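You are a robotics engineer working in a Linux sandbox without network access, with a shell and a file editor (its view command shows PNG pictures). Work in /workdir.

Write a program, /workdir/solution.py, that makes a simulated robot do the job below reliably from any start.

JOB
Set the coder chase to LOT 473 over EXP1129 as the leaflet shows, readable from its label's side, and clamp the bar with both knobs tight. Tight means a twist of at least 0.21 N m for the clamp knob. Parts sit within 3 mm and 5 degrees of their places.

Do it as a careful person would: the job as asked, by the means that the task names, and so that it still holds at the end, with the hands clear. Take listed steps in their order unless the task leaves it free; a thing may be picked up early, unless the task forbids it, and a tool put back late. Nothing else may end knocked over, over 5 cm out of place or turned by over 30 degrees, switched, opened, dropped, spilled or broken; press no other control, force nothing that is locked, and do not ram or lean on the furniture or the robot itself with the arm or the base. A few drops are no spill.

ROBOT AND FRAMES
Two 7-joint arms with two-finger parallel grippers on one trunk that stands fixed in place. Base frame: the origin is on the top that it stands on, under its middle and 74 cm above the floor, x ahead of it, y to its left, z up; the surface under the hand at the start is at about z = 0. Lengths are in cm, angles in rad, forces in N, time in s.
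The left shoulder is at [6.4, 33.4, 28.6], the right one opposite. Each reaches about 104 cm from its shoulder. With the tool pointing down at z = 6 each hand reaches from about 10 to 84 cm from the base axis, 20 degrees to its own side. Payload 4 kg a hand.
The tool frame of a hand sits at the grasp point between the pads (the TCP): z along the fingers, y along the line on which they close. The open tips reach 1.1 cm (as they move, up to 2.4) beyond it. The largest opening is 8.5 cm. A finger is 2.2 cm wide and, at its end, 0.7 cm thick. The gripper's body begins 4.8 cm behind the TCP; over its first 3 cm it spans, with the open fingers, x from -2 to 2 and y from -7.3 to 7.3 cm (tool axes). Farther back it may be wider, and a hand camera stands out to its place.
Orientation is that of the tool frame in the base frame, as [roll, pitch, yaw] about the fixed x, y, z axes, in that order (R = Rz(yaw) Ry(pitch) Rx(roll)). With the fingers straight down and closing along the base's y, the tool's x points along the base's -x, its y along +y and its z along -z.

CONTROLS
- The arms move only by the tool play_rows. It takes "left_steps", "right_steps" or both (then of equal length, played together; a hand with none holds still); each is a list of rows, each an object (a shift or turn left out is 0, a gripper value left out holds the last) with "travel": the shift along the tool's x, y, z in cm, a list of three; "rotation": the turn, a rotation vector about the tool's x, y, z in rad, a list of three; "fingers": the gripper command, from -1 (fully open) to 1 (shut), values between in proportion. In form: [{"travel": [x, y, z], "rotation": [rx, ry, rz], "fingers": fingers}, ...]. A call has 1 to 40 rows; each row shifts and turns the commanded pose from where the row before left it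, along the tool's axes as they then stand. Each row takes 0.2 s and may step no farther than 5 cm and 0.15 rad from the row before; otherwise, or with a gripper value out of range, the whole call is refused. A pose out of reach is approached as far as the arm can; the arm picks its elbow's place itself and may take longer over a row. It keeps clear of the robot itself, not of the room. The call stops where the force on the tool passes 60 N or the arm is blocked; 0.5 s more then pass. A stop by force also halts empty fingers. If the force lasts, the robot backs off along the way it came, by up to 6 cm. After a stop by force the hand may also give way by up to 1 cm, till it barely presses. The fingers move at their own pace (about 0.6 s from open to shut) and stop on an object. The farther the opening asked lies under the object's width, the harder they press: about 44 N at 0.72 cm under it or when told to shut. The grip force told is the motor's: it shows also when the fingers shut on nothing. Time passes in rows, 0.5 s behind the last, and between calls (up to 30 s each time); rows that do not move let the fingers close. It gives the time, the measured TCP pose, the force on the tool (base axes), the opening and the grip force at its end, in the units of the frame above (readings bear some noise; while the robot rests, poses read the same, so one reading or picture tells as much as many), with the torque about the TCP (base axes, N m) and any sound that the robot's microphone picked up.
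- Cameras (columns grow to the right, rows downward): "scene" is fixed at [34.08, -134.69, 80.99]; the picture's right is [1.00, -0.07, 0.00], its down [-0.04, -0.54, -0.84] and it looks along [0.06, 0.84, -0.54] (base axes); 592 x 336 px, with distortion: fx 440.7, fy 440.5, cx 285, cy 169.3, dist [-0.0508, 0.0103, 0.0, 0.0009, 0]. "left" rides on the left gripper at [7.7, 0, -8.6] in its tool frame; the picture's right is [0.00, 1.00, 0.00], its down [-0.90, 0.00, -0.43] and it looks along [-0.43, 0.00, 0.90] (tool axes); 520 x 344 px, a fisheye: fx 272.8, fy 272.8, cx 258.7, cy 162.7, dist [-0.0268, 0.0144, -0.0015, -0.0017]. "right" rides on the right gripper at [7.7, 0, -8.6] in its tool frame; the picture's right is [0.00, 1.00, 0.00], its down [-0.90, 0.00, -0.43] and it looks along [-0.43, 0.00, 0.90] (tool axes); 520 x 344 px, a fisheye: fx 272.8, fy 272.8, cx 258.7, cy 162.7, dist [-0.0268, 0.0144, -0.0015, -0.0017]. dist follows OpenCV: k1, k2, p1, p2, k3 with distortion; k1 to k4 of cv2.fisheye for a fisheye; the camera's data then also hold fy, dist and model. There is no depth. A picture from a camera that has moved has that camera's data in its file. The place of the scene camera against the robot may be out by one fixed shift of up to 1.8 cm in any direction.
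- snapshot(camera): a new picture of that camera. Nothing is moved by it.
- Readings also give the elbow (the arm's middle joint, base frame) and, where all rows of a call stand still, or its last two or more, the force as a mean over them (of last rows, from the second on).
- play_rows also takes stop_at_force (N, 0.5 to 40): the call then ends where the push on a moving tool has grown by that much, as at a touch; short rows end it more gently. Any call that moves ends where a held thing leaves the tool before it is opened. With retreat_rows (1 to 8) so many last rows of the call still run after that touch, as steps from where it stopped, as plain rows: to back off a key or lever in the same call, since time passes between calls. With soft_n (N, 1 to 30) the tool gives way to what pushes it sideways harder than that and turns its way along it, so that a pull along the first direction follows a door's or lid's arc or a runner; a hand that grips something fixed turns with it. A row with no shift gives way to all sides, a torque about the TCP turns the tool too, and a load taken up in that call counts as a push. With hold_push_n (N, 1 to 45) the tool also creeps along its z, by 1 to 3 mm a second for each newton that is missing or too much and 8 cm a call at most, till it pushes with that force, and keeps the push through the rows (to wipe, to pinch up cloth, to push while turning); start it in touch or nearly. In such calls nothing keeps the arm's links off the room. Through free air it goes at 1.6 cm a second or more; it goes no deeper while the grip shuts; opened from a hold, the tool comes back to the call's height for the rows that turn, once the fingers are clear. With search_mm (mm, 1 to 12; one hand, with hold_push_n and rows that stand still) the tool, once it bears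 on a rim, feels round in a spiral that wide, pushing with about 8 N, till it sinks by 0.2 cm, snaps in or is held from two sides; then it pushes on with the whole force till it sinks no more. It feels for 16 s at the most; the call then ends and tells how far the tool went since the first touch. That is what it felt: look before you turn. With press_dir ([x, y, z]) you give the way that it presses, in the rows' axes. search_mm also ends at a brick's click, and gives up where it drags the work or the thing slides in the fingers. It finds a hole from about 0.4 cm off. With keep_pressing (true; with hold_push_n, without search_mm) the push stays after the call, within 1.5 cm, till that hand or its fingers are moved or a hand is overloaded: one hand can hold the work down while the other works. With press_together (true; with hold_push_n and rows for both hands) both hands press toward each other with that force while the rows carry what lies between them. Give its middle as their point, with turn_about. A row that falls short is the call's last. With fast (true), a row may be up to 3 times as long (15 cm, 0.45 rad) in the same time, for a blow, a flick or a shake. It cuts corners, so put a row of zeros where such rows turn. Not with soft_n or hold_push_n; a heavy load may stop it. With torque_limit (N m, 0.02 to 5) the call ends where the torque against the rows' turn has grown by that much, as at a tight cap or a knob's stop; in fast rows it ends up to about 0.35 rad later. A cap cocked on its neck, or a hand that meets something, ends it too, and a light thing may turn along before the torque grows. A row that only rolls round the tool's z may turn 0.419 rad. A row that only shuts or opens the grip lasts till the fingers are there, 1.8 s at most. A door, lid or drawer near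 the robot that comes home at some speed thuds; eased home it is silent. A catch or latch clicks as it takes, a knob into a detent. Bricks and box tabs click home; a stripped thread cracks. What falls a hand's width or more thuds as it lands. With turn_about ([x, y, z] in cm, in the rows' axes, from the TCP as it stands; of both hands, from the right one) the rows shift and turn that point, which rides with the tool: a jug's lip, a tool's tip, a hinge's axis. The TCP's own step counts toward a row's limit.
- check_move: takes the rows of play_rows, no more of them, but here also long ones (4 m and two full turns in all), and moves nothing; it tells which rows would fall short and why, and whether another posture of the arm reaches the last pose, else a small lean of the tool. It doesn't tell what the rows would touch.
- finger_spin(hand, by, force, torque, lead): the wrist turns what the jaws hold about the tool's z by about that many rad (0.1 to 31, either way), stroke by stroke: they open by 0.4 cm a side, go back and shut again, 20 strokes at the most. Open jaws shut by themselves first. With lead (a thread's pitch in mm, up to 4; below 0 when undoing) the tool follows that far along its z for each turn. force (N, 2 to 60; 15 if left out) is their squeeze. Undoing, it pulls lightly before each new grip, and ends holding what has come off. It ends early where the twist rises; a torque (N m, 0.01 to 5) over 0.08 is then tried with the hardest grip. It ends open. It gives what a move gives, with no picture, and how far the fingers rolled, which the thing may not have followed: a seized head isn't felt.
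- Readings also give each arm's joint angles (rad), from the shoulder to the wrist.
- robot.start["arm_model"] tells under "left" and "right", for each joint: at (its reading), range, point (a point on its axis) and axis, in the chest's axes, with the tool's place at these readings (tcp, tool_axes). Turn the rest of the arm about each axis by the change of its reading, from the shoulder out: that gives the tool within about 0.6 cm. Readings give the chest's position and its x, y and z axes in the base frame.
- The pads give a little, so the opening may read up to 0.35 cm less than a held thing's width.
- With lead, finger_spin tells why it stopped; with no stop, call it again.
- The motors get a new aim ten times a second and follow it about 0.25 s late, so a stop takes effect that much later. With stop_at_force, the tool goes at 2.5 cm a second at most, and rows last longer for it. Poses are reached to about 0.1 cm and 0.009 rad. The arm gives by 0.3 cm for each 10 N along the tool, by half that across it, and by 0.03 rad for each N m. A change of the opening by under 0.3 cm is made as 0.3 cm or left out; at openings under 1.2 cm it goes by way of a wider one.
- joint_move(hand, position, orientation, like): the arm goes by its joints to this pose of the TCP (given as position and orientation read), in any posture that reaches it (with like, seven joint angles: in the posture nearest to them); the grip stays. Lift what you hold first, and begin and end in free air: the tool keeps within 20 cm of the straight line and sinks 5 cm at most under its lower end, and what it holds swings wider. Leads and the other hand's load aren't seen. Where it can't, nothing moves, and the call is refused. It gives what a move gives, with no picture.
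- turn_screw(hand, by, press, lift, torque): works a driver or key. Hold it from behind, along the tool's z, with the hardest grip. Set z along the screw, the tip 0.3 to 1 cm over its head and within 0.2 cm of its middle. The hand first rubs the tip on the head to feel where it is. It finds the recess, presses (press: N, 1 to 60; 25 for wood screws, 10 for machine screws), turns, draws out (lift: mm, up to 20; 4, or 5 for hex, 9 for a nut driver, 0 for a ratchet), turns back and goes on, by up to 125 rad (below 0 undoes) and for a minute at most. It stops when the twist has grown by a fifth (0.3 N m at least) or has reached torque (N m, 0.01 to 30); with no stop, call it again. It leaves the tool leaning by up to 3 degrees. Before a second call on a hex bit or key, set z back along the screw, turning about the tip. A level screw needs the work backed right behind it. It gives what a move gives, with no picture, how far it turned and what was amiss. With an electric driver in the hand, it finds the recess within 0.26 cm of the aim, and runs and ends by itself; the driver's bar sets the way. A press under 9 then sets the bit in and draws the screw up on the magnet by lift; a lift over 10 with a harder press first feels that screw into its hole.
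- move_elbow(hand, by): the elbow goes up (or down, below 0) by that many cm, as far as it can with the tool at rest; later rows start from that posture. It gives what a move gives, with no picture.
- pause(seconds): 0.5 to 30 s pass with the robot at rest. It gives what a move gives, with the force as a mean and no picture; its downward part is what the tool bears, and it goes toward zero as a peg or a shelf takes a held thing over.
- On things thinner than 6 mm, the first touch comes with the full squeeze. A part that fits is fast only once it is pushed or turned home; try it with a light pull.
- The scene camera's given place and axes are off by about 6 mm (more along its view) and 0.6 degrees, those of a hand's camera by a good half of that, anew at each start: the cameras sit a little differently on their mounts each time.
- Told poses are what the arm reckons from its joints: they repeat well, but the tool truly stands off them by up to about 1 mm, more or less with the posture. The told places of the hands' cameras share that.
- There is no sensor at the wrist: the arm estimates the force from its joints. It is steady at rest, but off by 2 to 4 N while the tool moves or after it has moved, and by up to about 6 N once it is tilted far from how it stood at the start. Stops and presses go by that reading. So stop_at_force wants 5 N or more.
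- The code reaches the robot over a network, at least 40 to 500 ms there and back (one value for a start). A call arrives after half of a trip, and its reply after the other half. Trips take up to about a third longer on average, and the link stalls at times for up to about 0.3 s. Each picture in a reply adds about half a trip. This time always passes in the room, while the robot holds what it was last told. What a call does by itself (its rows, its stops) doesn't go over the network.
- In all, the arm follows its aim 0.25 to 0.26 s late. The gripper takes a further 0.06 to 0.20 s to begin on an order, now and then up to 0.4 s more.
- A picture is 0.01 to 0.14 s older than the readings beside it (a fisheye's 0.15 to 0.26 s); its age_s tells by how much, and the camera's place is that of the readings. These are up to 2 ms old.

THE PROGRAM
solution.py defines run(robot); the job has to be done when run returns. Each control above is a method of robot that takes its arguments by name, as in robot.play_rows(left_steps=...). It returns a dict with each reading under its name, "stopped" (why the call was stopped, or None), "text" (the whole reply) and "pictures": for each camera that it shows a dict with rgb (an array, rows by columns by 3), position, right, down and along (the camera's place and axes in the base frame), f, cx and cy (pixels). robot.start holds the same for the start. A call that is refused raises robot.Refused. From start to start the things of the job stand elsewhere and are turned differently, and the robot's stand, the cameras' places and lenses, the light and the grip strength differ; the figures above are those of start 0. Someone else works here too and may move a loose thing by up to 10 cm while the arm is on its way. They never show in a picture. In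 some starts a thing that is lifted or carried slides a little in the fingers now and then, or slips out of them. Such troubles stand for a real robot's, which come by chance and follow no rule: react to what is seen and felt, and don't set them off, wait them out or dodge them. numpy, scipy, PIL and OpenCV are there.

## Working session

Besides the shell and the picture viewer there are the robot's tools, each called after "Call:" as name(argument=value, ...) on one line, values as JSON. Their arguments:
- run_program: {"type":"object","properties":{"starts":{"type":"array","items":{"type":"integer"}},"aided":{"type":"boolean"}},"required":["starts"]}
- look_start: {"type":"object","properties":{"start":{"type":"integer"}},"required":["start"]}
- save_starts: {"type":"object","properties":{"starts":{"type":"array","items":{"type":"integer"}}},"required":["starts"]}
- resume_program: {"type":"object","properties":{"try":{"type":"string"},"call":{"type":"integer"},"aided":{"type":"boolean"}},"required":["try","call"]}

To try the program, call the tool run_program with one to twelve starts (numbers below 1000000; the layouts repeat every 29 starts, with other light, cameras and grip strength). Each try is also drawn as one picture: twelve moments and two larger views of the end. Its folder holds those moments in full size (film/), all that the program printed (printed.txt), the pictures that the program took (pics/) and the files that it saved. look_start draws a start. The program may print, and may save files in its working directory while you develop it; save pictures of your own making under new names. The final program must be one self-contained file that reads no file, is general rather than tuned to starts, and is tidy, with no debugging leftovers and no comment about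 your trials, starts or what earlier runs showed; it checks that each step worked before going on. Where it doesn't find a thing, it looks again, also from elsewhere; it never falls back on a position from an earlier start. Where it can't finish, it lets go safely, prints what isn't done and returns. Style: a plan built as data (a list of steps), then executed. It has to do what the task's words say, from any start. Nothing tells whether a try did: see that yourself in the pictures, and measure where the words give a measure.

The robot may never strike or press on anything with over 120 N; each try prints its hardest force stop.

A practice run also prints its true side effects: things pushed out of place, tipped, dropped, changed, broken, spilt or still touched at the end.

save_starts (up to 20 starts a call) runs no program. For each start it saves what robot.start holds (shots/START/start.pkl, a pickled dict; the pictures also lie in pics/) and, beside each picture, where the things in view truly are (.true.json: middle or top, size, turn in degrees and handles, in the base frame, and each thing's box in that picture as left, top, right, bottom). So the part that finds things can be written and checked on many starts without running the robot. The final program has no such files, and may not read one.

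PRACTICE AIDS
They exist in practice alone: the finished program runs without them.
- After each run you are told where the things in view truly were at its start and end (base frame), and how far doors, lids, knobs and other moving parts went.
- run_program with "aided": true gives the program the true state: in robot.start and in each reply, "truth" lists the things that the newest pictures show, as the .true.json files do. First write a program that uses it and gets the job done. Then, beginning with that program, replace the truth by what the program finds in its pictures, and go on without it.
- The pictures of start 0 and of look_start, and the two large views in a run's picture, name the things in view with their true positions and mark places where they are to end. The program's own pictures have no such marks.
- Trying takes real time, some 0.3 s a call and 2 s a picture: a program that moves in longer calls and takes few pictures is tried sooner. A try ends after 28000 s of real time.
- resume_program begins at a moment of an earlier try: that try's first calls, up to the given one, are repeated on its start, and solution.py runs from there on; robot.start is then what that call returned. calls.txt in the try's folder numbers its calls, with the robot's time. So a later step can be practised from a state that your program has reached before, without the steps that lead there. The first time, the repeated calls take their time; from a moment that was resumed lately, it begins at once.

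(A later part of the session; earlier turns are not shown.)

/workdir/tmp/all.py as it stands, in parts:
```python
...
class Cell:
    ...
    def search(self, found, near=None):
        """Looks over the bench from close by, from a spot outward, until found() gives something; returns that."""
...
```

```bash
cd /workdir; cat dev/p5_parts.py
```

```text
# ---------------------------------------------------------------- the parts
# Each part's pose has its origin in the middle of its top face.  The chase's x runs along its rows and its label
# lies toward -y; a block's sign stands upright toward +y.

CHASE_HALF, CHASE_TOP = (12.03, 5.25), 2.7
PITCH, ROW_OFFSET, POCKET_HALF = 2.25, 2.6, (0.76, 0.95)
LABEL_Y, LABEL_HALF = -4.52, (4.44, 0.45)
STUD_X, SHOULDER, STUD_TIP = 10.2, 1.5, 4.0
HEAD_HALF, SHANK_HALF, HEAD_HEIGHT, TYPE_HEIGHT = (1.0, 1.4), (0.75, 0.95), 1.5, 3.8
BAR_HALF, BAR_HEIGHT, BAR_HOLE = (11.8, 1.5), 1.0, 0.4
KNOB_HEIGHT, KNOB_BORE = 1.9, 0.55

# How the parts rest on a spot of the bench.  A block that is not upright counts as a part of the kind "fallen".
UPRIGHT = {"type": frame((0, 0, TYPE_HEIGHT)), "bar": frame((0, 0, BAR_HEIGHT)), "knob": frame((0, 0, KNOB_HEIGHT))}
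LYING = [frame((0, -TYPE_HEIGHT / 2, HEAD_HALF[1]), (math.pi / 2, 0, 0)),
         frame((TYPE_HEIGHT / 2, 0, HEAD_HALF[0]), (0, math.pi / 2, 0))]
ON_ITS_HEAD = frame(rotvec=(math.pi, 0, 0))
POCKETS = [(row, column) for row in (0, 1) for column in range(7)]

# The white signs, as strokes through points (x, y, x, y, ...) on the top face, in 0.1 mm.  F, 5 and 8 are spare type.
UNDERLINE = (-55, -92, 55, -92)
SIGNS = {
    "L": [(-39, 75, -41, -50, 42, -50)],
    "O": [(-15, 72, -44, 48, -51, -2, -32, -42, 7, -53, 41, -33, 52, 16, 39, 57, 9, 72)],
    "T": [(-51, 71, 51, 71), (0, 71, 0, -53)],
    "E": [(44, 71, -46, 72, -47, -50, 49, -50), (-40, 12, 38, 11)],
    "X": [(-42, 74, 45, -52), (40, 74, -46, -54)],
    "P": [(-44, -54, -47, 71, 18, 70, 44, 56, 45, 20, 20, 1, -40, 0)],
    "F": [(44, 74, -40, 72, -37, -54), (-36, 4, 42, 4)],
    "1": [(-38, 54, 3, 74, 0, -40), (-38, -51, 38, -51)],
    "2": [(-34, 49, -20, 67, 9, 71, 34, 59, 35, 26, -23, -25, -38, -52, 41, -51)],
    "3": [(-35, 51, -16, 70, 23, 67, 37, 45, 17, 11, -4, 10, 15, 11, 41, -20, 27, -48, -13, -52, -38, -31)],
    "4": [(25, -52, 23, 81, -51, -19, 46, -23)],
    "5": [(35, 73, -29, 74, -34, 15, 12, 25, 36, 11, 40, -28, 17, -50, -16, -50, -37, -32)],
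    "7": [(-39, 70, 41, 70, -5, -12, -14, -54)],
    "8": [(-21, 19, -39, 57, -23, 78, 10, 82, 35, 65, 24, 22, -19, 21, -40, -13, -28, -37, 0, -50, 30, -40, 43, -10,
           19, 22)],
    "9": [(41, 10, -14, -1, -34, 16, -33, 55, -9, 71, 19, 68, 35, 48, 37, -21, 18, -48, -12, -52, -32, -39)],
}
STROKE, UNDERLINE_STROKE = 0.148, 0.097


@dataclass(eq=False)
class Part:
    kind: str
    pose: np.ndarray
    sign: str = ""
    match: float = 0.0
    sharpness: float = 0.0
    placed: bool = False
    look: np.ndarray = None

    def __str__(self):
        return "the fallen block" if self.kind == "fallen" else f"the {self.kind} {self.sign}".strip()

    def likes(self, pose):
        """The poses at which it is just as it is at the given one."""
        count = {"type": 1, "fallen": 2, "bar": 2, "knob": 12}[self.kind]
        return [pose @ flat(0, 0, 2 * math.pi * i / count) for i in range(count)]

    def boxes(self):
        """Its shape, in its own axes."""
        own = np.eye(4)
        if self.kind in ("type", "fallen"):
            return [box(own, (-HEAD_HALF[0], -HEAD_HALF[1], -HEAD_HEIGHT), (*HEAD_HALF, 0)),
                    box(own, (-SHANK_HALF[0], -SHANK_HALF[1], -TYPE_HEIGHT), (*SHANK_HALF, -HEAD_HEIGHT))]
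        if self.kind == "bar":
            return [box(own, (-BAR_HALF[0], -BAR_HALF[1], -BAR_HEIGHT), (*BAR_HALF, 0))]
        if self.kind == "knob":
            return [box(flat(0, 0, yaw), (-1.4, -0.8, -KNOB_HEIGHT), (1.4, 0.8, 0)) for yaw in (0, 1.05, 2.1)]
        return [box(own, (-CHASE_HALF[0], -CHASE_HALF[1], -CHASE_TOP), (*CHASE_HALF, -0.02)),
                *(box(own, (x - 0.6, -0.6, 0), (x + 0.6, 0.6, STUD_TIP)) for x in (-STUD_X, STUD_X))]

    def solids(self):
        return [Box(self.pose @ b.pose, b.half) for b in self.boxes()]

    def face(self):
        """Points spread over the middle of its top."""
        return apply(self.pose, lattice(span(0.8, 0.2), span(0.8, 0.2)).reshape(-1, 3))

    def balls(self, pose):
        """Balls (x, y, z, radius) that cover it while it is carried at that pose."""
        if self.kind in ("type", "fallen"):
            balls = np.array([(0, y, -0.8, 1.25) for y in (-0.55, 0.55)] + [(0, 0, -2.7, 1.1)])
        elif self.kind == "bar":
            balls = np.array([(x, y, -0.4, 0.75) for x in span(11.2, 1.4) for y in (-0.85, 0.85)])
        else:
            balls = np.array([(0.7 * math.cos(a), 0.7 * math.sin(a), -0.95, 0.95) for a in span(2.4, 1.2)])
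        return np.c_[apply(pose, balls[:, :3]), balls[:, 3]]


def pocket_place(pocket):
    """Where a block's top is when it sits in that pocket, in the chase's axes; row 0 is the upper line."""
    row, column = pocket
    return frame(((column - 3) * PITCH, ROW_OFFSET * (1 - 2 * row), HEAD_HEIGHT))


# ---------------------------------------------------------------- finding the parts

FACE = lattice(span(1.6, 0.05), span(1.6, 0.05))


def stroke_cover(stroke, half_width):
    points = np.reshape(stroke, (-1, 2)) / 100
    distance = np.min([rod((*a, 0), (*b, 0), half_width).distance(FACE) for a, b in zip(points, points[1:])], axis=0)
    return np.clip(0.5 - distance / 0.05, 0, 1)


SIGN_IMAGES = {sign: np.max([stroke_cover(s, STROKE) for s in strokes] + [stroke_cover(UNDERLINE, UNDERLINE_STROKE)],
                            axis=0).astype(np.float32) for sign, strokes in SIGNS.items()}


def normalised(rows):
    rows = rows - rows.mean(axis=-1, keepdims=True)
    return rows / (np.linalg.norm(rows, axis=-1, keepdims=True) + 1e-6)


def sign_bank():
    """Every sign at every 10 degrees, as rows to be compared with a round patch."""
    disc = np.linalg.norm(FACE[::2, ::2], axis=-1) < 1.32
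    names, rows = [], []
    for (sign, image), degrees in itertools.product(SIGN_IMAGES.items(), range(0, 360, 10)):
        turned = cv2.warpAffine(blur(image, 2.6), cv2.getRotationMatrix2D((32, 32), -degrees, 1), image.shape)
        names.append((sign, math.radians(degrees)))
        rows.append(turned[::2, ::2][disc])
    return disc, names, normalised(np.array(rows))


def face_look(picture, pose, points=FACE):
    """The picture's values at points on a block's top."""
    return picture.exactly(picture.rgb[..., 1], apply(pose, points))


def fit_sign(picture, pose, sign, spread, look=None, starts=((0, 0, 0),), gain=0.0):
    """The pose near the given one at which the sign best matches the picture, and how well it does (up to 1).

    Gloss and shadows on the face don't count.  look is the same face from an earlier picture, if there is one.
    The given pose stays unless another matches better by gain.
    """
    spread = np.array(spread, float)
    used = within(FACE[..., 0], FACE[..., 1], HEAD_HALF[0] - 0.15, HEAD_HALF[1] - 0.2) > 0.5
    used &= np.indices(used.shape).sum(axis=0) % 2 == 0
    seen = picture.sees(apply(pose, FACE[used]))
    if seen.mean() < 0.6:
        return pose, 0.0
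    if look is None:
        look = blur(SIGN_IMAGES[sign], 0.6 + 17 * np.linalg.norm(pose[:3, 3] - picture.eye) / picture.focal[0])
    points, look = FACE[used][seen], look[used][seen]
    x, y = points[:, :2].T
    shades = [x ** i * y ** j for i in range(4) for j in range(4 - i)]
    basis = np.linalg.qr(np.array(shades + [look, look * x, look * y]).T)[0]
    shading, strokes = basis[:, :len(shades)], basis[:, len(shades):]

    def unexplained(values):
        shown = face_look(picture, nudged(pose, values * spread), points)
        shown = normalised(shown - shading @ (shown @ shading))
        return shown - strokes @ (shown @ strokes) * (shown @ look > 0)

    values = best_fit(unexplained, spread, starts, 70)
    stayed, moved = (math.sqrt(max(1 - np.linalg.norm(unexplained(v)) ** 2, 0)) for v in (np.zeros(6), values))
    return (pose, stayed) if stayed > moved - gain else (nudged(pose, values * spread), moved)


def read_block(picture, spot, bank):
    """The standing block whose sign shows at about that spot."""
    disc, names, rows = bank
    patch = picture.at(picture.rgb[..., 1].copy(), lattice(span(2.4, 0.1), span(2.4, 0.1)) + spot)
    strokes = cv2.morphologyEx(patch, cv2.MORPH_TOPHAT, cv2.getStructuringElement(cv2.MORPH_ELLIPSE, (9, 9)))
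    windows = np.lib.stride_tricks.sliding_window_view(strokes[3:-3, 3:-3], disc.shape)
    scores = normalised(windows[..., disc]) @ rows.T
    red = np.median(picture.at(picture.blue, lattice(span(0.8, 0.1), span(0.8, 0.1)) + spot)) < -0.5
    scores[..., [sign.isalpha() != red for sign, _ in names]] = -1
    tried, best = [], Part("type", frame(spot))
    for index in np.argsort(-scores.max(axis=(0, 1)))[:40]:
        sign, yaw = names[index]
        row, column = np.unravel_index(scores[..., index].argmax(), scores.shape[:2])
        if len(tried) == 4 or scores[row, column, index] < 0.5:
            break
        if not any(sign == s and abs(wrap(yaw - y)) < 0.6 for s, y in tried):
            tried.append((sign, yaw))
            start = flat(spot[0] + 0.1 * (column - 5), spot[1] + 0.1 * (row - 5), yaw, spot[2])
            pose, match = fit_sign(picture, start, sign, (0.3, 0.3, 0, 0, 0, 0.2))
            if match > best.match:
                best = Part("type", pose, sign, match, picture.sharpness(spot))
    return best


def area_in_view(picture, z, step, reach=42):
    """A lattice at that height round the point below the camera."""
    return lattice(span(reach, step) + picture.eye[0], span(reach, step) + picture.eye[1], z)


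def peaks(values, points, least, gap):
    """The points at which the values are highest within the gap, best first."""
    size = 2 * round(gap / (points[0, 1, 0] - points[0, 0, 0])) + 1
    top = (values >= cv2.dilate(values, np.ones((size, size), np.uint8))) & (values > least)
    return points[top][np.argsort(-values[top])]


def find_blocks(picture, bank):
    """The standing blocks that a picture shows: a bright spot of fine strokes, not blue, within a darker rim."""
    points = area_in_view(picture, TYPE_HEIGHT, 0.15, min(42, 1.4 * picture.eye[2]))
    light = picture.at(picture.light, points)
    spot = blur(light, 3.0) - blur(light, 6.0)
    strokes = blur(np.maximum(light - blur(light, 2.0), 0), 3.0)
    likely = np.sqrt(np.maximum(spot * strokes, 0)) * (blur(picture.at(picture.blue, points), 3.0) < -0.1)
    spots = peaks(likely * (picture.sharpness(points) > 4.5), points, 0.03, 1.0)
    spots = [spot for spot in spots[:120] if picture.sees(spot + lattice((-1.1, 1.1), (-1.1, 1.1))).all()]
    return [block for block in (read_block(picture, spot, bank) for spot in spots[:40]) if block.match > 0.89]


def cast(points, eye, z=0.0):
    """Where the lines of sight through the points cross that height."""
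    return eye + (points - eye) * (eye[2] - z) / (eye[2] - points[..., 2:])


def silhouette(pose, eye, points):
    """What a block at that pose hides from the eye of a lattice of points on the ground below it."""
    image, step = np.zeros(points.shape[:2], np.float32), points[0, 1, 0] - points[0, 0, 0]
    for solid in Part("type", pose).solids():
        corners = cast(apply(solid.pose, (solid.half - 0.05) * list(itertools.product((-1, 1), repeat=3))), eye)
        cv2.fillConvexPoly(image, cv2.convexHull(np.int32(16 * (corners - points[0, 0])[:, :2] / step)), 1, shift=4)
    return image


@dataclass
class Blot:
    """What something red or black covers, from an eye, of a lattice on the ground, and what is seen of the lattice."""
    eye: np.ndarray
    points: np.ndarray
    covered: np.ndarray
    seen: np.ndarray


def blot_on_bench(picture, spot, known):
    points = lattice(span(5, 0.0625), span(5, 0.0625)) + cast(spot, picture.eye)
    blue, seen = picture.at(picture.blue, points), picture.sees(points, [solid.grown(0.25) for solid in known])
    value = np.uint8(picture.at(picture.rgb, points)[..., 2])
    dark = 0.5 + (0.58 - value / (cv2.medianBlur(value, 101) + 1.0)) / 0.3
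    coloured = blue / np.clip(cv2.erode(blur(blue, 2.0), np.ones((7, 7))), -1.0, -0.33)
    blot = cv2.morphologyEx(np.clip(np.maximum(dark, coloured), 0, 1) * seen, cv2.MORPH_CLOSE, np.ones((11, 11)))
    labels = cv2.connectedComponents(cv2.morphologyEx(np.uint8(blot > 0.5), cv2.MORPH_OPEN, np.ones((7, 7))))[1]
    middle = np.bincount(labels[68:93, 68:93].ravel(), minlength=2)[1:].argmax() + 1
    blot *= cv2.dilate(np.uint8(labels == middle), np.ones((9, 9)))
    return Blot(picture.eye, points, np.clip(2 * blot - 0.5, 0, 1) * seen, seen)


def blot_on_chase(picture, chase, known):
    """The darkest blot on the chase's plate, between its pockets, and its middle; both are in the chase's axes."""
    points = lattice(span(CHASE_HALF[0] - 0.3, 0.08), span(CHASE_HALF[1] - 0.3, 0.08))
    x, y, _ = np.moveaxis(points, -1, 0)
    pockets = within(x - PITCH * np.clip(np.round(x / PITCH), -3, 3), np.abs(y) - ROW_OFFSET, *POCKET_HALF, 0.4)
    seen = picture.sees(apply(chase, points), [solid.grown(0.2) for solid in known]) & (pockets < 0.1)
    value = picture.at(picture.rgb, apply(chase, points))[..., 2]
    dark = np.clip(0.5 + (0.6 - value * blur(seen, 40) / (blur(value * seen, 40) + 1e-3)) / 0.2, 0, 1) * seen
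    middle = points.reshape(-1, 3)[blur(dark, 13).argmax()]
    eye = apply(inverse(chase), picture.eye)
    return Blot(eye, points, dark * (np.linalg.norm(points - middle, axis=-1) < 3.7), seen), cast(middle, eye, 1.2)


def fit_silhouettes(blots, spot, rests):
    """The block at about that spot, resting in one of these ways, whose outline best matches the blots."""
    def mismatch(values, rest):
        wrong, whole = 0.0, 1.0
        for blot in blots:
            cover = silhouette(flat(*values) @ rest, blot.eye, blot.points)
            hidden = 0.15 * (cover * ~blot.seen).sum()
            wrong += np.abs(cover * blot.seen - blot.covered).sum() + hidden
            whole += np.maximum(cover * blot.seen, blot.covered).sum() + hidden
        return wrong / whole

    fits = []
    for rest in rests:
        starts = sorted(((*spot[:2], yaw) for yaw in span(3, 0.25)), key=lambda values: mismatch(values, rest))
        for start in (starts[0], next(start for start in starts if abs(wrap(start[2] - starts[0][2])) > 1.2),
                      np.add(starts[0], (0, 0, math.pi))):
            simplex = start + np.vstack([np.zeros(3), np.diag((0.4, 0.4, 0.2))])
            fit = minimize(mismatch, start, (rest,), "Nelder-Mead", options={"initial_simplex": simplex, "maxfev": 70})
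            fits.append(Part("fallen", flat(*fit.x) @ rest, match=1 - fit.fun))
    D('  silhouette', spot[:2], np.array([fit.match for fit in fits]))  #D
    return max(fits, key=lambda part: part.match)


def find_fallen(picture, known):
    """Where blocks may have fallen: red or black blots of about that shape on the bench, beside the known solids."""
    points = area_in_view(picture, 0, 0.2, min(42, 1.2 * picture.eye[2]))
    dark = (picture.at(picture.blue, points) < -0.1) & (picture.at(picture.light, points) < -0.45)
    dark[dark] = picture.sees(points[dark], [s.grown(0.25) for s in known]) & (picture.sharpness(points[dark]) > 5)
    count, labels = cv2.connectedComponents(cv2.morphologyEx(np.uint8(dark), cv2.MORPH_OPEN, np.ones((4, 4))))
    blots = [points[labels == label] for label in range(1, count)]
    spots = [cast(blot.mean(axis=0), picture.eye, 1.5) for blot in blots if 4 < len(blot) * 0.2 ** 2 < 24]
    return [spot for spot in spots
            if fit_silhouettes([blot_on_bench(picture, spot, known)], spot, (*LYING, ON_ITS_HEAD)).match > 0.7]


def chase_outlines(filled):
    pockets = [side for pocket in POCKETS if pocket not in filled
               for side in rectangle(*pocket_place(pocket)[:2, 3], 0, *POCKET_HALF)]
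    return [Outline.of("light", pockets, 0.4, 0.06),
            Outline.of("blue", rectangle(0, 0, 0, *CHASE_HALF), 0.8, 0.025, rim=True),
            Outline.of("blue", rectangle(0, LABEL_Y, 0, *LABEL_HALF, 0.15), 0.6, 0.04, -1)]


def fit_type(picture, pose, filled):
    """The chase's pose as the signs of the type in it show it, or None where too few of them show."""
    starts, places, shown = lattice(span(0.6, 0.2), span(0.6, 0.2)).reshape(-1, 3), [], []
    for pocket, part in filled.items():
        fit, match = fit_sign(picture, pose @ pocket_place(pocket), part.sign, (0.3, 0.3, 0, 0, 0, 0.03), starts=starts)
        if match > 0.88:
            places.append(pocket_place(pocket)[:3, 3])
            shown.append(fit[:3, 3])
    D('  signs', len(shown))  #D
    if len(shown) < 3:
        return None

    def errors(values):
        return np.r_[softened((apply(pose @ flat(*values), places) - shown).ravel() / 0.06, 1.5), values[2] / 0.01]

    return pose @ flat(*least_squares(errors, np.zeros(3)).x)


def find_chase(pictures):
    """The chase by its two rows of dark pockets or heads on a grey plate, and how well it shows (100 is plainly)."""
    points = REACHED + CHASE_TOP * UP

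    def dark(picture):
        return np.clip(picture.at(blur(picture.light, 9) - picture.light, points), -0.3, 0.3)

    def grey(picture):
        return np.abs(picture.at(picture.blue, points) + 0.3) < 0.18

    def plate(x, y, yaw):
        rows, top = within(x, np.abs(y) - ROW_OFFSET, 3.5 * PITCH, POCKET_HALF[1]), within(x, y, *CHASE_HALF)
        around = within(x, y, CHASE_HALF[0] + 1.5, CHASE_HALF[1] + 1.5)
        return 4 * (rows - top * rows.sum() / top.sum()), 0.5 * (2 * top - around - rows)
    plate.radius = 15.5

    layers = [mosaic(pictures, points, feature)[0] for feature in (dark, grey)]
    score, pose = best_matches(layers, plate, points, np.radians(np.arange(0, 180, 2)))[0]
    return label_in_front(pictures, raised(pose, CHASE_TOP)), score


def label_in_front(pictures, pose):
    """The chase's pose, turned half round if its blue label shows on the other side."""
    def blueness(way):
        strip = apply(way, lattice(span(LABEL_HALF[0], 0.2), span(0.8, 0.2) + LABEL_Y))
        return mosaic(pictures, strip, lambda p: np.clip(p.at(p.blue, strip) - 0.08, 0, 0.2))[0].mean()

    return max((pose @ flat(0, 0, yaw) for yaw in (0, math.pi)), key=blueness)


BAR_RIM = Outline.of("blue", rectangle(0, 0, 0, *BAR_HALF), 0.7, 0.02, rim=True)
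BAR_EDGES = Outline.of("light", rectangle(0, 0, 0, *BAR_HALF), 0.5, 0.03, 0, rim=True)
BAR_HOLES = Outline.of("light", circle(-STUD_X, 0, 0, BAR_HOLE) + circle(STUD_X, 0, 0, BAR_HOLE), 1, 0.04)


def find_bar(pictures, chase, also):
    """The bar, a grey strip of its size with the blue top all round it, and how well it shows (100 is plainly)."""
    points = lattice(span(48, 0.5) + chase[0, 3], span(48, 0.5) + chase[1, 3], BAR_HEIGHT)

    def grey(picture):
        shows = (np.abs(picture.at(picture.blue, points) + 0.3) < 0.18) & (picture.at(picture.light, points) > -0.5)
        return 2.0 * shows - 1

    def bench(picture):
        return 2.0 * (np.abs(picture.at(picture.blue, points)) < 0.15) - 1

    def strip(x, y, yaw):
        top = within(x, y, *BAR_HALF)
        return top, 0.8 * (within(x, y, BAR_HALF[0] + 2, BAR_HALF[1] + 2) - within(x, y, *np.add(BAR_HALF, 0.5)))
    strip.radius = 14.5

    layers = [mosaic(pictures, points, feature, also)[0] for feature in (grey, bench)]
    score, pose = best_matches(layers, strip, points, np.radians(np.arange(0, 180, 2)))[0]
    return raised(pose, BAR_HEIGHT), score


def fit_knob(picture, pose, spread, starts):
    """The pose near the given one at which the knob's brass bore best matches the picture, and how well it does."""
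    spread, points = np.array(spread, float), FACE[::2, ::2].reshape(-1, 3)
    points = points[np.linalg.norm(points, axis=1) < 1.05]
    look = normalised(np.clip(np.linalg.norm(points, axis=1) - KNOB_BORE, -0.15, 0.15))

    def unexplained(values):
        return normalised(np.clip(picture.exactly(picture.blue, apply(nudged(pose, values * spread), points)),
                                  -0.3, 0.5)) - look

    values = best_fit(unexplained, spread, starts, 25)
    return nudged(pose, values * spread), 1 - np.linalg.norm(unexplained(values)) ** 2 / 2


def find_knobs(picture, also):
    """The knobs that a picture shows: round spots of a deeper blue than the bench's, with a brass bore."""
    points = area_in_view(picture, KNOB_HEIGHT - 0.4, 0.2, min(42, 1.4 * picture.eye[2]))
    deep = picture.at(picture.blue, points) > 0.25
    starts, knobs = lattice(span(1, 0.2), span(1, 0.2)).reshape(-1, 3), []
    for spot in peaks(blur(deep, 4.0) * (picture.sharpness(points) > 3.5), points, 0.45, 2.0):
        if picture.sees(spot + lattice((-1, 1), (-1, 1)), also).all():
            pose, match = fit_knob(picture, frame((*spot[:2], KNOB_HEIGHT)), (0.3, 0.3, 0, 0, 0, 0), starts)
            knobs.append(Part("knob", pose, "", match, picture.sharpness(spot)))
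    return [knob for knob in knobs if knob.match > 0.6]


def fit_part(picture, part, pose, spread, gain=0.0):
    """The part's pose in a picture from close by, and whether it truly shows there.

    spread says how far the given pose may be off along and about the part's own axes.
    """
    steps = [span(2.5 * s, 0.15) if s > 0.12 else [0] for s in spread[:3]]
    starts = list(itertools.product(*steps))
    if part.kind == "fallen":
        return pose, True
    if part.kind == "type":
        pose, match = fit_sign(picture, pose, part.sign, spread, part.look, starts, gain)
    elif part.kind == "knob":
        pose, match = fit_knob(picture, pose, spread, starts)
    else:
        reaches = [reach for reach in (1.2, 0.6, 0.3, 0.15) if reach <= 2 * max(spread[1], spread[2] / 2, 0.15)]
        pose, met = fit_outlines([picture], pose, [BAR_RIM, BAR_EDGES, BAR_HOLES], spread, reaches)
        D('  bar met', met)  #D
        match = max(met[:2]) * (met[2] > 0.15)
    D('  fit', part.kind, part.sign, match)  #D
    return pose, match > {"type": 0.85, "knob": 0.8, "bar": 0.5}[part.kind]
```

```bash
cd /workdir; python3 - <<'E'
import cv2,numpy as np
ims=[]
for n in (139,143,152,157,162,167,172,178,183):
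    im=cv2.imread(f'runs/046_start141/pics/{n}_right.png');cv2.putText(im,str(n),(4,14),0,.5,(0,255,255),1);ims.append(im)
cv2.imwrite('tmp/a.png',np.vstack([np.hstack(ims[i:i+3]) for i in range(0,9,3)]))
E
cat dev/p6_hand.py
```

```text
# ---------------------------------------------------------------- moving a hand

TRAVEL_FLOOR, HOVER, EMPTY = 7.4, 8.0, 1.1
LONGEST_HOP = np.array([0.8] * 6 + [2.0])
NO_BALLS = np.zeros((0, 4))


def finger_command(opening):
    return float(np.clip(1 - 2 * opening / FULL_OPENING, -1, 1))


def rows_along(start, tools, pace):
    """Rows from the start through poses that lie close together; pace is the share of the longest allowed step."""
    def size(a, b):
        return max(np.divide(apart(a, b), (4.6, 0.14))) / pace

    rows, at = [], start
    for tool, later in zip(tools, [*tools[1:], None]):
        if later is None or size(at, later) > 1:
            count = math.ceil(size(at, tool) + 1e-9)
            stops = [at] + [between(at, tool, (i + 1) / count) for i in range(count)]
            rows += [{"travel": step[:3, 3].tolist(), "rotation": turn_vector(step[:3, :3]).tolist()}
                     for step in (inverse(a) @ b for a, b in zip(stops, stops[1:]))]
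            at = tool
    return rows


def way_out(tool, rise=0.0):
    """Poses from a grip up to where the hand may travel: straight up by rise, then back along the fingers."""
    back = (HOVER - rise) / max(-tool[2, 2], 0.5)
    return np.array([raised(tool, z) for z in np.arange(0, rise, 0.75)]
                    + [raised(tool, rise) @ frame((0, 0, -z)) for z in np.linspace(0, back, 9)])


def way_between(postures, free):
    """A short way from the first posture to the second, by way of the others, along legs for which free holds."""
    costs = np.linalg.norm((postures[:, None] - postures) * (LEVERS + 20), axis=-1)
    queue, done = [(0, 0, 0, [])], set()
    for _ in range(2500):
        while queue and queue[0][2] in done:
            heapq.heappop(queue)
        if not queue:
            break
        _, cost, node, path = heapq.heappop(queue)
        if not path or free(postures[path[-1]], postures[node]):
            if node == 1:
                return postures[path + [node]]
            done.add(node)
            for n in set(range(len(postures))) - done:
                total = cost + costs[node, n] + 5
                heapq.heappush(queue, (total + (2 if path else 1) * costs[n, 1], total, n, path + [node]))
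    return None


class Hand:
    """One arm with its gripper, its camera and the part that it holds."""

    def __init__(self, cell, name):
        self.cell, self.name, self.robot = cell, name, cell.robot
        self.arm = Arm(name, cell.robot.start)
        camera = Picture(cell.robot.start["pictures"][name], [])
        self.camera, self.pictures_taken = inverse(self.tool) @ camera.told, 1
        self.mount, self.calibrated = np.eye(4), False
        self.tint, self.last_picture = None, camera
        self.rest, self.failures = None, []
        self.berth, self.load, self.held_at = None, None, None

    def reading(self, key):
        return np.array(self.cell.readings[f"{self.name}_{key}"], float)

    @property
    def other(self):
        return next(hand for hand in self.cell.hands if hand is not self)

    @property
    def tool(self):
        return frame(self.reading("position"), Rotation.from_euler("xyz", self.reading("orientation")).as_rotvec())

    @property
    def opening(self):
        return float(self.reading("gripper_width"))

    def solids(self, tool=None):
        """The arm and hand as they stand, or as they would with the tool at that pose."""
        elbow = self.reading("elbow") if tool is None else self.arm.links(self.arm.posture(tool[None]))[1][0]
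        tool = self.tool if tool is None else tool
        return self.arm.solids(tool, elbow) + [box(tool, (-2.2, -7.3, -10), (2.2, 7.3, 2)),
                                               box(tool, (-6.5, -5, -19), (10, 5, -8))]

    def blockers(self, tool, opening):
        """What hides things from the hand's own camera."""
        return [*self.cell.fixtures, *self.arm.column(), *self.other.arm.column(), *finger_boxes(tool, opening)]

    def slack(self, poses, opening, load=NO_BALLS, among=None, other=None):
        """How much room each tool pose, or posture, has to spare; below zero it is too close or out of reach.

        A travelling hand stays above all that is low.  One that works among low solids keeps clear of each.
        Unless its solids are given, the other arm is taken to rest.
        """
        postures = self.arm.posture(poses) if poses.ndim == 3 else poses
        tools, elbows, wrists = self.arm.links(postures)
        balls = np.vstack([hand_balls(opening), load])
        centres = tools[:, None, :3, 3] + balls[:, :3] @ tools[:, :3, :3].transpose(0, 2, 1)
        links, link_radii = self.arm.link_balls(elbows, wrists)
        own = len(balls) - len(load)
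        margin = 1.0 if among is None else 0.0
        gaps = [20 * self.arm.room(postures)]
        gaps += [(solid.distance(centres) - balls[:, 3]).min(axis=1) - 1 - margin for solid in self.arm.column()]
        other = self.other.solids(self.other.rest) if other is None else other
        for solid, keep in [(s, 0.8) for s in self.cell.fixtures + other[:2]] + [(s, 2.0) for s in other[2:]]:
            gaps.append((solid.distance(centres) - balls[:, 3]).min(axis=1) - keep - margin)
            gaps.append((solid.distance(links) - link_radii).min(axis=1) - keep + 0.3)
        if among is None:
            gaps.append((centres[..., 2] - balls[:, 3]).min(axis=1) - TRAVEL_FLOOR)
        else:
            gaps.append((centres[:, :own, 2] - balls[:own, 3]).min(axis=1) - 0.1)
            gaps += [(solid.distance(centres) - balls[:, 3]).min(axis=1) - 0.25 for solid in among]
        return np.min(gaps, axis=0)

    def shunned(self, tool):
        """What speaks against a pose because the hand has failed to get to one like it."""
        return 4.0 * sum(max(np.divide(apart(tool, failed), (3, 0.1))) < 1 for failed in self.failures)

    def load_balls(self):
        return NO_BALLS if self.load is None else self.load.balls(self.held_at)

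    def route(self, goal, opening):
        """A short way to the goal through free air, as the postures between which the joints go straight."""
        other, load = self.other.solids(), self.load_balls()

        def slack(postures):
            return self.slack(postures, opening, load, other=other)

        ends = np.array([self.reading("joint angles"), self.arm.posture(goal[None])[0]])
        least = min(slack(ends).min(), 0) - 0.15
        if slack(sweep(*ends)).min() > least:
            return ends
        dice = np.random.default_rng(len(self.failures))
        a, b = self.arm.polar(self.tool), self.arm.polar(goal)
        for wide in (1, 1.5, 2):
            near = a + (b - a) * np.clip(dice.uniform(-1, 2, (400, 6)), 0, 1) + (0, 0, 4 * wide, 0, 0, 0)
            near += dice.normal(0, wide, near.shape) * (0.3, 8, 8, 0.8, 0.1, 0.1) * dice.random((400, 1))
            far = dice.uniform((-2.6, 20, 16, -2.8, 0, 0), (2.6, 60, 46, 2.8, 0, 0), (150, 6))
            nodes = self.arm.posture(self.arm.from_polar(np.vstack([near, far])))
            way = way_between(np.vstack([ends, nodes[slack(nodes) > 0.3]]),
                              lambda *leg: slack(sweep(*leg)).min() > least)
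            if way is not None:
                return way
        raise Trouble(f"no free way for the {self.name} hand")

    def call(self, control, **arguments):
        try:
            self.cell.readings = reply = getattr(self.robot, control)(**arguments)
        except self.robot.Refused as refusal:
            raise Declined(f"{control} was refused: {refusal}") from refusal
        if self.load is not None:
            self.load.pose = self.tool @ self.held_at
            if self.opening < EMPTY or "left the tool" in (reply["stopped"] or ""):
                part, self.load = self.load, None
                self.cell.forget(part)
                raise Trouble(f"{part} slipped out of the fingers")
        return reply

    def play(self, rows, **options):
        return self.call("play_rows", **{f"{self.name}_steps": rows}, **options)

    def follow(self, tools, pace=1.0, opening=None):
        """Moves through poses in free air, after the robot has confirmed that it reaches them."""
        tools = list(tools)
        while tools:
            count = len(tools)
            while len(rows_along(self.tool, tools[:count], pace)) > 38:
                count = count * 3 // 4
            rows, tools = rows_along(self.tool, tools[:count], pace) + [{}], tools[count:]
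            verdict = self.robot.check_move(**{f"{self.name}_steps": rows})["text"]
            if "fall short" in verdict:
                raise Trouble(verdict)
            if opening is not None:
                rows[0]["fingers"] = finger_command(opening)
            stopped = self.play(rows)["stopped"]
            if stopped:
                raise Trouble(f"the {self.name} hand was stopped: {stopped}")

    def feel(self, tools, force=8.0):
        """Moves slowly through poses; tells whether it got to the last without touching anything."""
        stopped = self.play(rows_along(self.tool, list(tools), 0.25) + [{}], stop_at_force=force)["stopped"]
        D('feel', six(inverse(tools[-1]) @ self.tool), self.reading("contact_force"))  #D
        return not stopped and apart(self.tool, tools[-1])[0] < 0.45

    def hop(self, posture):
        """Goes by its joints to a posture near by or, where the robot declines that, by rows along the same way."""
        tools = self.arm.links(sweep(self.reading("joint angles"), posture))[0]
        orientation = Rotation.from_matrix(tools[-1, :3, :3]).as_euler("xyz")
        try:
            stopped = self.call("joint_move", hand=self.name, position=tools[-1, :3, 3].tolist(),
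                                orientation=orientation.tolist(), like=posture.tolist())["stopped"]
        except Declined:
            return self.follow(tools[1:])
        if np.abs(posture - self.reading("joint angles")).max() > 0.3: D('posture', self.name, posture, self.reading("joint angles"))  #D
        if stopped:
            raise Trouble(f"the {self.name} hand was stopped: {stopped}")

    def travel(self, goal, opening=None):
        """Goes to a pose above the parts, with the other arm out of the way."""
        if self.rest is not goal:
            self.other.withdraw()
            self.cell.busy = self
        if opening is not None and abs(opening - self.opening) > 0.2:
            self.set_fingers(opening)
        try:
            route = self.route(goal, self.opening)
            for a, b in zip(route, route[1:]):
                for posture in np.linspace(a, b, math.ceil(np.abs((b - a) / LONGEST_HOP).max() + 1e-9) + 1)[1:]:
                    self.hop(posture)
        except Trouble:
            self.failures.append(goal)
            raise

    def withdraw(self):
        if self.rest is not None and max(np.divide(apart(self.tool, self.rest), (2, 0.2))) > 1:
            self.travel(self.rest)

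    def set_fingers(self, opening):
        self.play([{"fingers": finger_command(opening)}])

    def leave(self):
        """Goes up from its berth, the way that has room, to where it may travel."""
        top = self.berth.way_in()[0][2, 3]
        if self.tool[2, 3] < top - 0.5:
            way = way_out(self.tool, self.berth.rise)
            self.follow(way[1:max(np.count_nonzero(way[:, 2, 3] < top + 0.3), 2)], 0.5)

    def let_go(self):
        self.load = None
        self.set_fingers(self.berth.opening)
        self.leave()

    def picture(self):
        """A new picture.  The camera's place on the tool is kept as a mean, since the readings bear some noise."""
        data = self.robot.snapshot(camera=self.name)["pictures"][self.name]
        blockers = self.blockers(self.tool, self.opening) + self.other.solids() + self.solids()[2:4]
        self.last_picture = picture = Picture(data, blockers, self.tint)
        self.pictures_taken += 1
        self.camera = between(self.camera, inverse(self.tool) @ picture.told, 1 / self.pictures_taken)
        picture.pose = picture.told @ self.mount
        picture.tool = picture.told @ inverse(self.camera)
        return picture

    def preview(self, tool, opening):
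        """A stand-in for the picture from that pose, to tell what it would show."""
        picture = copy.copy(self.last_picture)
        picture.pose, picture.blockers = tool @ self.camera, self.blockers(tool, opening)
        return picture
```

View /workdir/tmp/a.png

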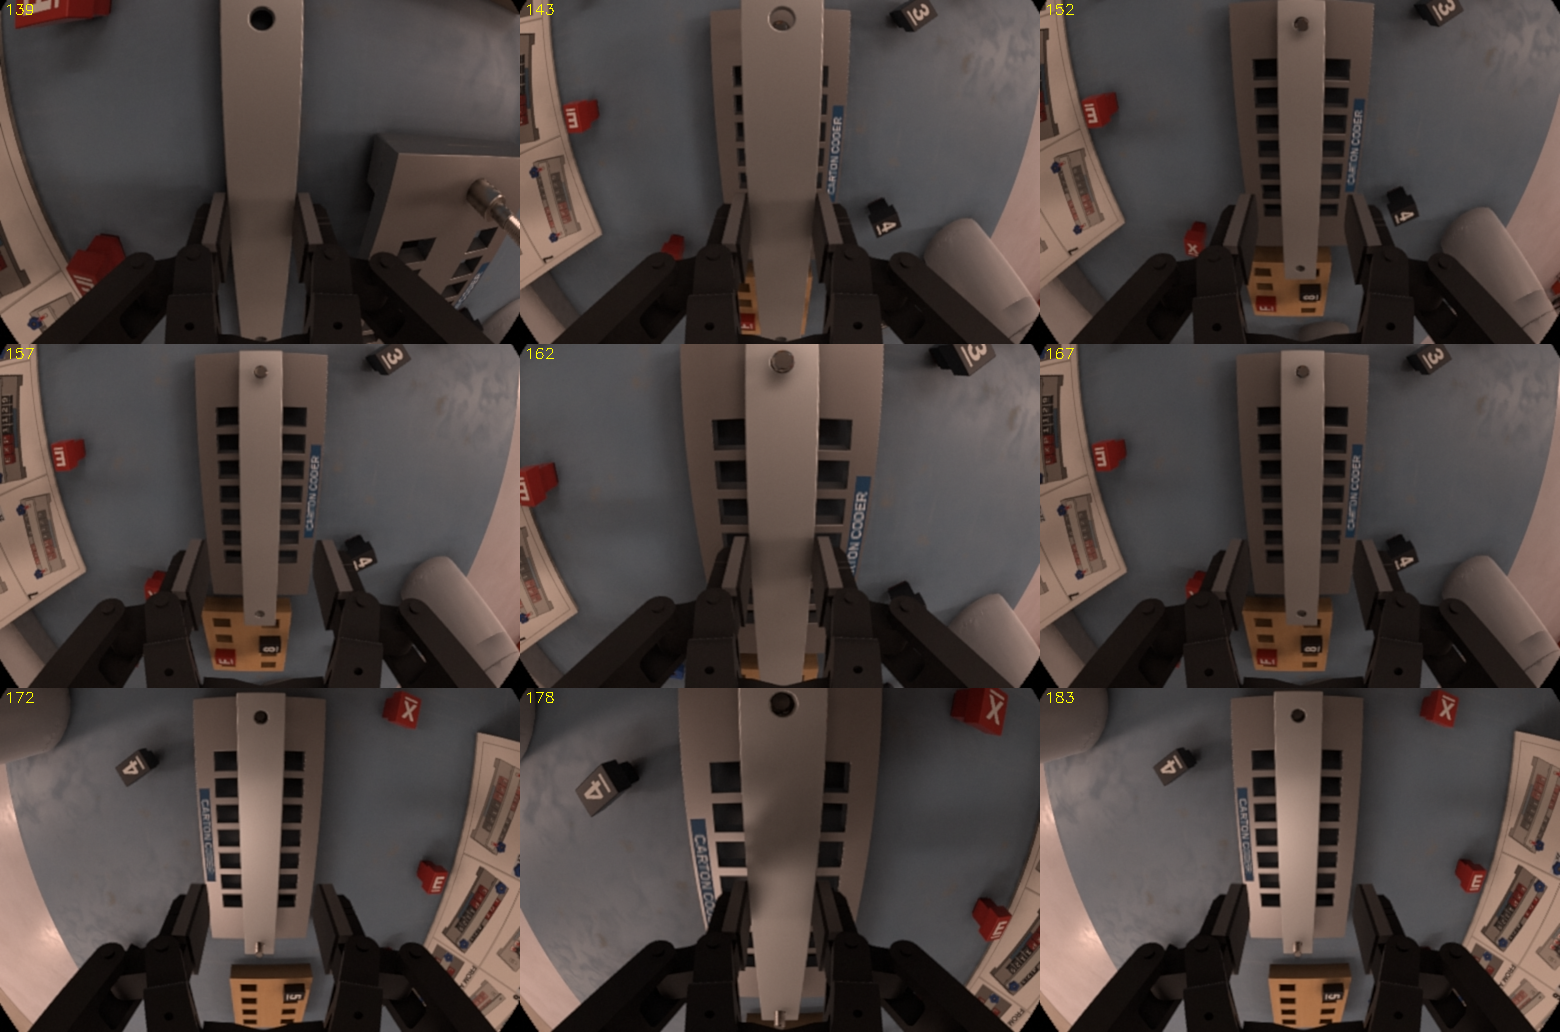

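```bash
cd /workdir; python3 - <<'E'
import glob,re
n=0
for f in sorted(glob.glob('runs/0[2-4]*/log.txt')):
    t=open(f).read()
    m=re.search(r'===== 14 lay.*?(?======|\Z)',t,re.S)
    if not m: continue
    s=m.group(0);n+=1
    L=[l for l in s.split('\n') if l.startswith(('searched','seated','TROUBLE','feel','load','chase fit'))]
    if any(l.startswith(('searched','TROUBLE')) for l in L):
        print(f)
        for l in L[-8:]: print('   ',re.sub(r'\s+',' ',l)[:130])
print(n)
E
```

```text
runs/020_start42/log.txt
    feel [-0.018, 0.058, 0.052, -0.091, -0.0, 0.041] [1.0, -0.6, -0.4]
    load [0.015, -0.001, 0.008, -0.005, 0.479, -0.116]
    chase fit [-0.05, -0.08, -0.011, 0.0, 0.013, 0.237] [0.375, 1.0, 0.867]
    feel [0.08, 0.016, -2.722, -0.18, -0.295, 0.001] [0.4, 1.6, 0.1]
    searched [-0.047, 0.031, -0.033, -0.294, 0.106, 0.002] [('stopped', 'stopped in row 2 (left hand): it sank and bears again, or is 
    seated [0.07, 0.06, 0.146, 0.002, -0.153, -0.278] True
runs/023_start60/log.txt
    feel [-0.019, -0.012, -0.028, 0.034, -0.229, 0.06] [-1.2, 0.6, 2.8]
    load [-0.003, 0.005, 0.071, 0.008, 0.721, -0.126]
    chase fit [-0.026, -0.062, 0.004, 0.001, 0.008, 0.246] [0.25, 1.0, 0.846]
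    feel [0.083, -0.095, -2.403, 0.416, 0.446, -0.222] [-2.7, -0.5, -0.2]
    searched [0.131, 0.011, -0.072, 0.014, -2.36, 0.242] [('stopped', 'stopped in row 2 (right hand): it sank and bears again, or is h
    seated [-0.041, 0.021, 0.2, -0.001, 0.016, -0.492] True
runs/029_start64/log.txt
    TROUBLE the bar does not lie on the type
    TROUBLE the bar is not in sight
    TROUBLE the bar is not in sight
    TROUBLE the bar is not in sight
    TROUBLE the bar is not in sight
    TROUBLE the bar is not in sight
    TROUBLE the bar is not in sight
    TROUBLE the bar is not in sight
runs/029_start68/log.txt
    TROUBLE the bar has slid too far in the fingers
    load [-0.0, -0.008, -0.001, -0.019, 0.715, 0.069]
    feel [0.028, -0.04, -0.398, 0.255, -0.281, -0.096] [-0.1, 0.0, -1.0]
    feel [0.095, 0.037, 0.002, -0.091, 0.286, 0.021] [-0.7, 0.5, 1.3]
    load [0.037, -0.006, 0.066, -0.023, -0.494, 0.233]
    chase fit [0.037, -0.027, -0.006, 0.0, -0.009, -0.009] [0.5, 1.0, 0.923]
    feel [0.053, 0.025, -0.28, -0.11, -0.019, -0.026] [2.5, 0.5, 2.7]
    seated [-0.013, -0.03, 0.201, -0.001, 0.042, -0.11] True
runs/030_start75/log.txt
    feel [0.036, 0.083, 0.072, -0.092, 0.286, 0.106] [0.1, 0.7, 1.3]
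    load [0.04, 0.015, -0.112, 0.035, -0.848, -0.093]
    chase fit [-0.017, -0.008, 0.005, -0.001, -0.002, 0.17] [0.375, 0.891, 0.867]
    feel [-0.029, 0.06, -2.616, -0.054, -0.088, 0.021] [-0.9, 1.9, -2.6]
    searched [-0.115, -0.04, 0.015, 0.073, 0.024, 1.052] [('stopped', 'stopped in row 2 (right hand): it sank and bears again, or is h
    seated [0.038, -0.032, 0.227, -0.005, 0.06, -0.416] True
runs/030_start77/log.txt
    feel [0.033, 0.022, 0.022, -0.034, 0.115, 0.094] [0.6, -0.7, 2.2]
    load [0.051, 0.002, -0.001, -0.012, 0.003, -0.01]
    chase fit [-0.091, -0.005, -0.014, -0.0, 0.009, 0.196] [0.25, 1.0, 1.0]
    feel [0.011, -0.008, -1.794, -0.109, -0.397, 0.019] [-1.1, 1.1, -1.0]
    searched [-0.093, 0.124, -0.005, -0.517, 3.557, -0.093] [('stopped', 'stopped in row 2 (right hand): it sank and bears again, or i
    seated [0.077, -0.101, -0.013, -0.003, -0.084, -0.127] True
runs/030_start80/log.txt
    TROUBLE no hand has room to take the bar
    TROUBLE no hand has room to take the bar
    TROUBLE no hand has room to take the bar
    TROUBLE no hand has room to take the bar
    TROUBLE no hand has room to take the bar
    TROUBLE no hand has room to take the bar
    TROUBLE no hand has room to take the bar
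    TROUBLE no hand has room to take the bar
runs/031_start102/log.txt
    feel [-0.097, 0.036, 0.032, 0.034, 0.229, 0.134] [-0.7, -2.1, 2.9]
    load [0.001, 0.001, 0.014, 0.004, 0.143, 0.048]
    chase fit [-0.003, 0.061, 0.001, -0.001, 0.003, 0.196] [0.375, 0.911, 1.0]
    feel [-0.058, -0.016, -2.719, -0.039, -0.073, 0.189] [-0.5, -1.6, -0.9]
    searched [-0.102, -0.082, -0.079, 0.258, -0.073, 0.132] [('stopped', 'stopped in row 2 (right hand): it sank and bears again, or i
    seated [-0.077, -0.047, 0.072, -0.004, 0.023, -0.026] True
runs/031_start86/log.txt
    feel [0.016, -0.028, 0.032, -0.091, -0.0, 0.121] [0.2, 0.8, 2.4]
    load [0.064, -0.002, 0.012, 0.001, -0.033, 0.057]
    chase fit [0.025, -0.079, -0.015, -0.0, 0.012, 0.013] [0.25, 0.978, 1.0]
    feel [0.004, 0.044, -2.664, -0.192, -0.066, -0.372] [0.6, 0.9, -2.1]
    searched [0.076, -0.021, 0.076, -0.42, -0.582, 0.027] [('stopped', None), ('time', 785.7), ('the right tool went since the first t
    seated [-0.009, 0.054, 0.148, -0.016, -0.096, -0.097] True
runs/031_start91/log.txt
    feel [0.015, 0.014, 0.022, 0.092, -0.286, 0.138] [1.8, -2.5, 0.0]
    load [0.021, 0.015, -0.023, 0.035, -1.517, 0.136]
    chase fit [0.078, 0.13, 0.008, 0.001, -0.012, -0.073] [0.5, 1.0, 1.0]
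    feel [-0.126, 0.084, -2.803, 0.181, 0.396, 0.054] [0.5, -2.3, -2.2]
    searched [0.123, 0.044, -0.08, 0.232, 0.453, -0.175] [('stopped', 'stopped in row 2 (right hand): it sank and bears again, or is h
    seated [-0.067, 0.065, 0.131, 0.002, 0.139, 0.064] True
runs/033_start80/log.txt
    load [-0.026, -0.0, -0.105, 0.002, -0.338, -0.079]
    feel [0.002, 0.017, -0.26, 0.026, 0.229, 0.103] [-0.9, 1.0, -1.9]
    TROUBLE the chase is not where it was
    feel [0.073, -0.045, 0.022, 0.321, 0.114, -0.109] [-1.2, 0.1, 1.1]
    load [0.009, -0.004, 0.078, -0.008, 0.449, 0.017]
    chase fit [0.014, -0.058, -0.0, -0.0, 0.0, -0.099]
    feel [0.014, -0.011, -0.257, 0.067, 0.057, -0.071] [-2.8, -1.2, 5.1]
    seated [0.034, 0.05, 0.08, -0.001, -0.078, 0.117] True
runs/036_start116/log.txt
    searched [0.129, 0.01, -0.862, -0.054, -1.668, 0.264] [('stopped', 'stopped in row 2 (right hand): it sank and bears again, or is 
    seated [0.014, 0.034, 1.122, -0.003, -0.18, -0.367] True
    TROUBLE the bar does not lie on the type
    feel [0.042, -0.042, 0.01, 0.098, -0.089, -0.36] [0.9, 2.1, -1.1]
    load [0.051, 0.012, -0.119, 0.028, -5.277, 0.203]
    chase fit [-0.043, -0.016, -0.0, -0.0, 0.0, -0.086]
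    feel [-0.148, -0.031, -1.302, -0.18, 0.117, -0.04] [1.0, 1.8, -3.8]
    seated [0.027, -0.019, 0.166, 0.002, -0.062, -0.018] True
runs/036_start120/log.txt
    feel [0.003, 0.025, 0.022, 0.206, -0.114, 0.407] [-1.3, -1.6, 1.1]
    TROUBLE the bar was not gripped
    feel [-0.037, -0.091, 0.002, 0.091, -0.229, -0.253] [-0.6, -1.1, 0.4]
    load [0.008, -0.007, -0.043, -0.021, 0.026, 0.039]
    chase fit [-0.005, 0.004, 0.0, 0.0, 0.0, 0.216]
    feel [-0.042, 0.039, -0.305, 0.013, -0.117, -0.057] [-1.5, -0.6, -0.2]
    seated [0.075, -0.029, 0.117, 0.002, -0.021, -0.032] True
runs/036_start122/log.txt
    feel [-0.002, -0.01, 0.022, 0.023, -0.0, -0.219] [0.2, -0.5, 0.5]
    load [-0.001, -0.002, 0.033, -0.004, -0.022, 0.122]
    chase fit [-0.036, -0.029, -0.0, -0.0, 0.0, 0.13]
    feel [0.075, -0.025, -2.787, -0.166, 0.141, -0.02] [1.3, 0.3, 0.2]
    searched [-0.106, -0.053, -0.087, -0.109, -0.089, -0.134] [('stopped', 'stopped in row 2 (right hand): it sank and bears again, or
    seated [-0.007, 0.017, 0.187, -0.002, -0.15, 0.137] True
runs/036_start127/log.txt
    feel [-0.009, -0.003, 0.022, 0.091, -0.115, -0.119] [1.7, 0.6, -1.0]
    load [0.059, 0.003, -0.057, 0.01, -0.421, 0.063]
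    chase fit [0.01, 0.036, 0.0, 0.0, -0.0, -0.033]
    feel [-0.099, -0.026, -1.536, 0.002, -0.357, 0.182] [1.5, -0.7, -4.6]
    searched [-0.04, -0.12, 0.053, 0.001, 0.388, 0.013] [('stopped', 'stopped in row 2 (right hand): it sank and bears again, or is he
    seated [-0.013, -0.004, 0.099, 0.005, 0.011, 0.13] True
runs/041_start135/log.txt
    feel [0.05, 0.019, 0.052, 0.091, 0.287, 0.032] [-0.8, 1.0, 1.6]
    load [-0.022, 0.001, -0.008, 0.002, -0.748, -0.083]
    chase fit [-0.028, -0.107, -0.0, -0.0, -0.0, 0.033]
    feel [-0.025, 0.131, -2.79, -0.085, 0.128, -0.012] [-0.6, 0.6, -1.7]
    searched [0.108, -0.035, -0.051, 0.156, -0.216, 0.103] [('stopped', 'stopped in row 2 (right hand): it sank and bears again, or is
    seated [-0.041, 0.02, 0.12, -0.009, 0.066, -0.034] True
runs/041_start139/log.txt
    feel [-0.02, 0.029, 0.022, -0.206, -0.057, -0.002] [1.6, 0.4, 1.5]
    load [0.046, -0.004, -0.004, -0.016, -0.076, 0.04]
    chase fit [0.006, -0.001, -0.0, -0.0, -0.0, -0.045]
    feel [0.013, 0.164, -2.762, -0.173, -0.332, -0.132] [0.7, -1.6, -0.4]
    searched [0.142, -0.095, -0.023, 0.114, -0.905, -0.017] [('stopped', 'stopped in row 2 (right hand): it sank and bears again, or i
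    seated [-0.055, -0.004, 0.152, -0.005, 0.1, -0.084] True
runs/045_start141/log.txt
    feel [0.033, -0.092, -0.408, 0.206, -0.114, 0.283] [-1.1, 2.0, 1.3]
    TROUBLE the bar was not gripped
    TROUBLE the bar is not where it was
    TROUBLE no hand has room to take the bar
    TROUBLE no hand has room to take the bar
    TROUBLE no hand has room to take the bar
    TROUBLE no hand has room to take the bar
    TROUBLE no hand has room to take the bar
runs/046_start141/log.txt
    TROUBLE the bar does not lie on the type
    feel [0.006, -0.025, -0.0, 0.132, -0.215, 0.018] [-1.2, 0.5, 0.3]
    TROUBLE the bar was not gripped
    seated [-0.058, 0.037, 1.32, 0.0, 0.165, -0.111] True
    TROUBLE the bar does not lie on the type
    feel [-0.014, -0.001, -0.002, -0.075, -0.186, -0.257] [-0.6, 0.3, 1.2]
    TROUBLE the bar was not gripped
    seated [-0.038, -0.025, 0.317, -0.005, 0.139, 0.205] True
68
```

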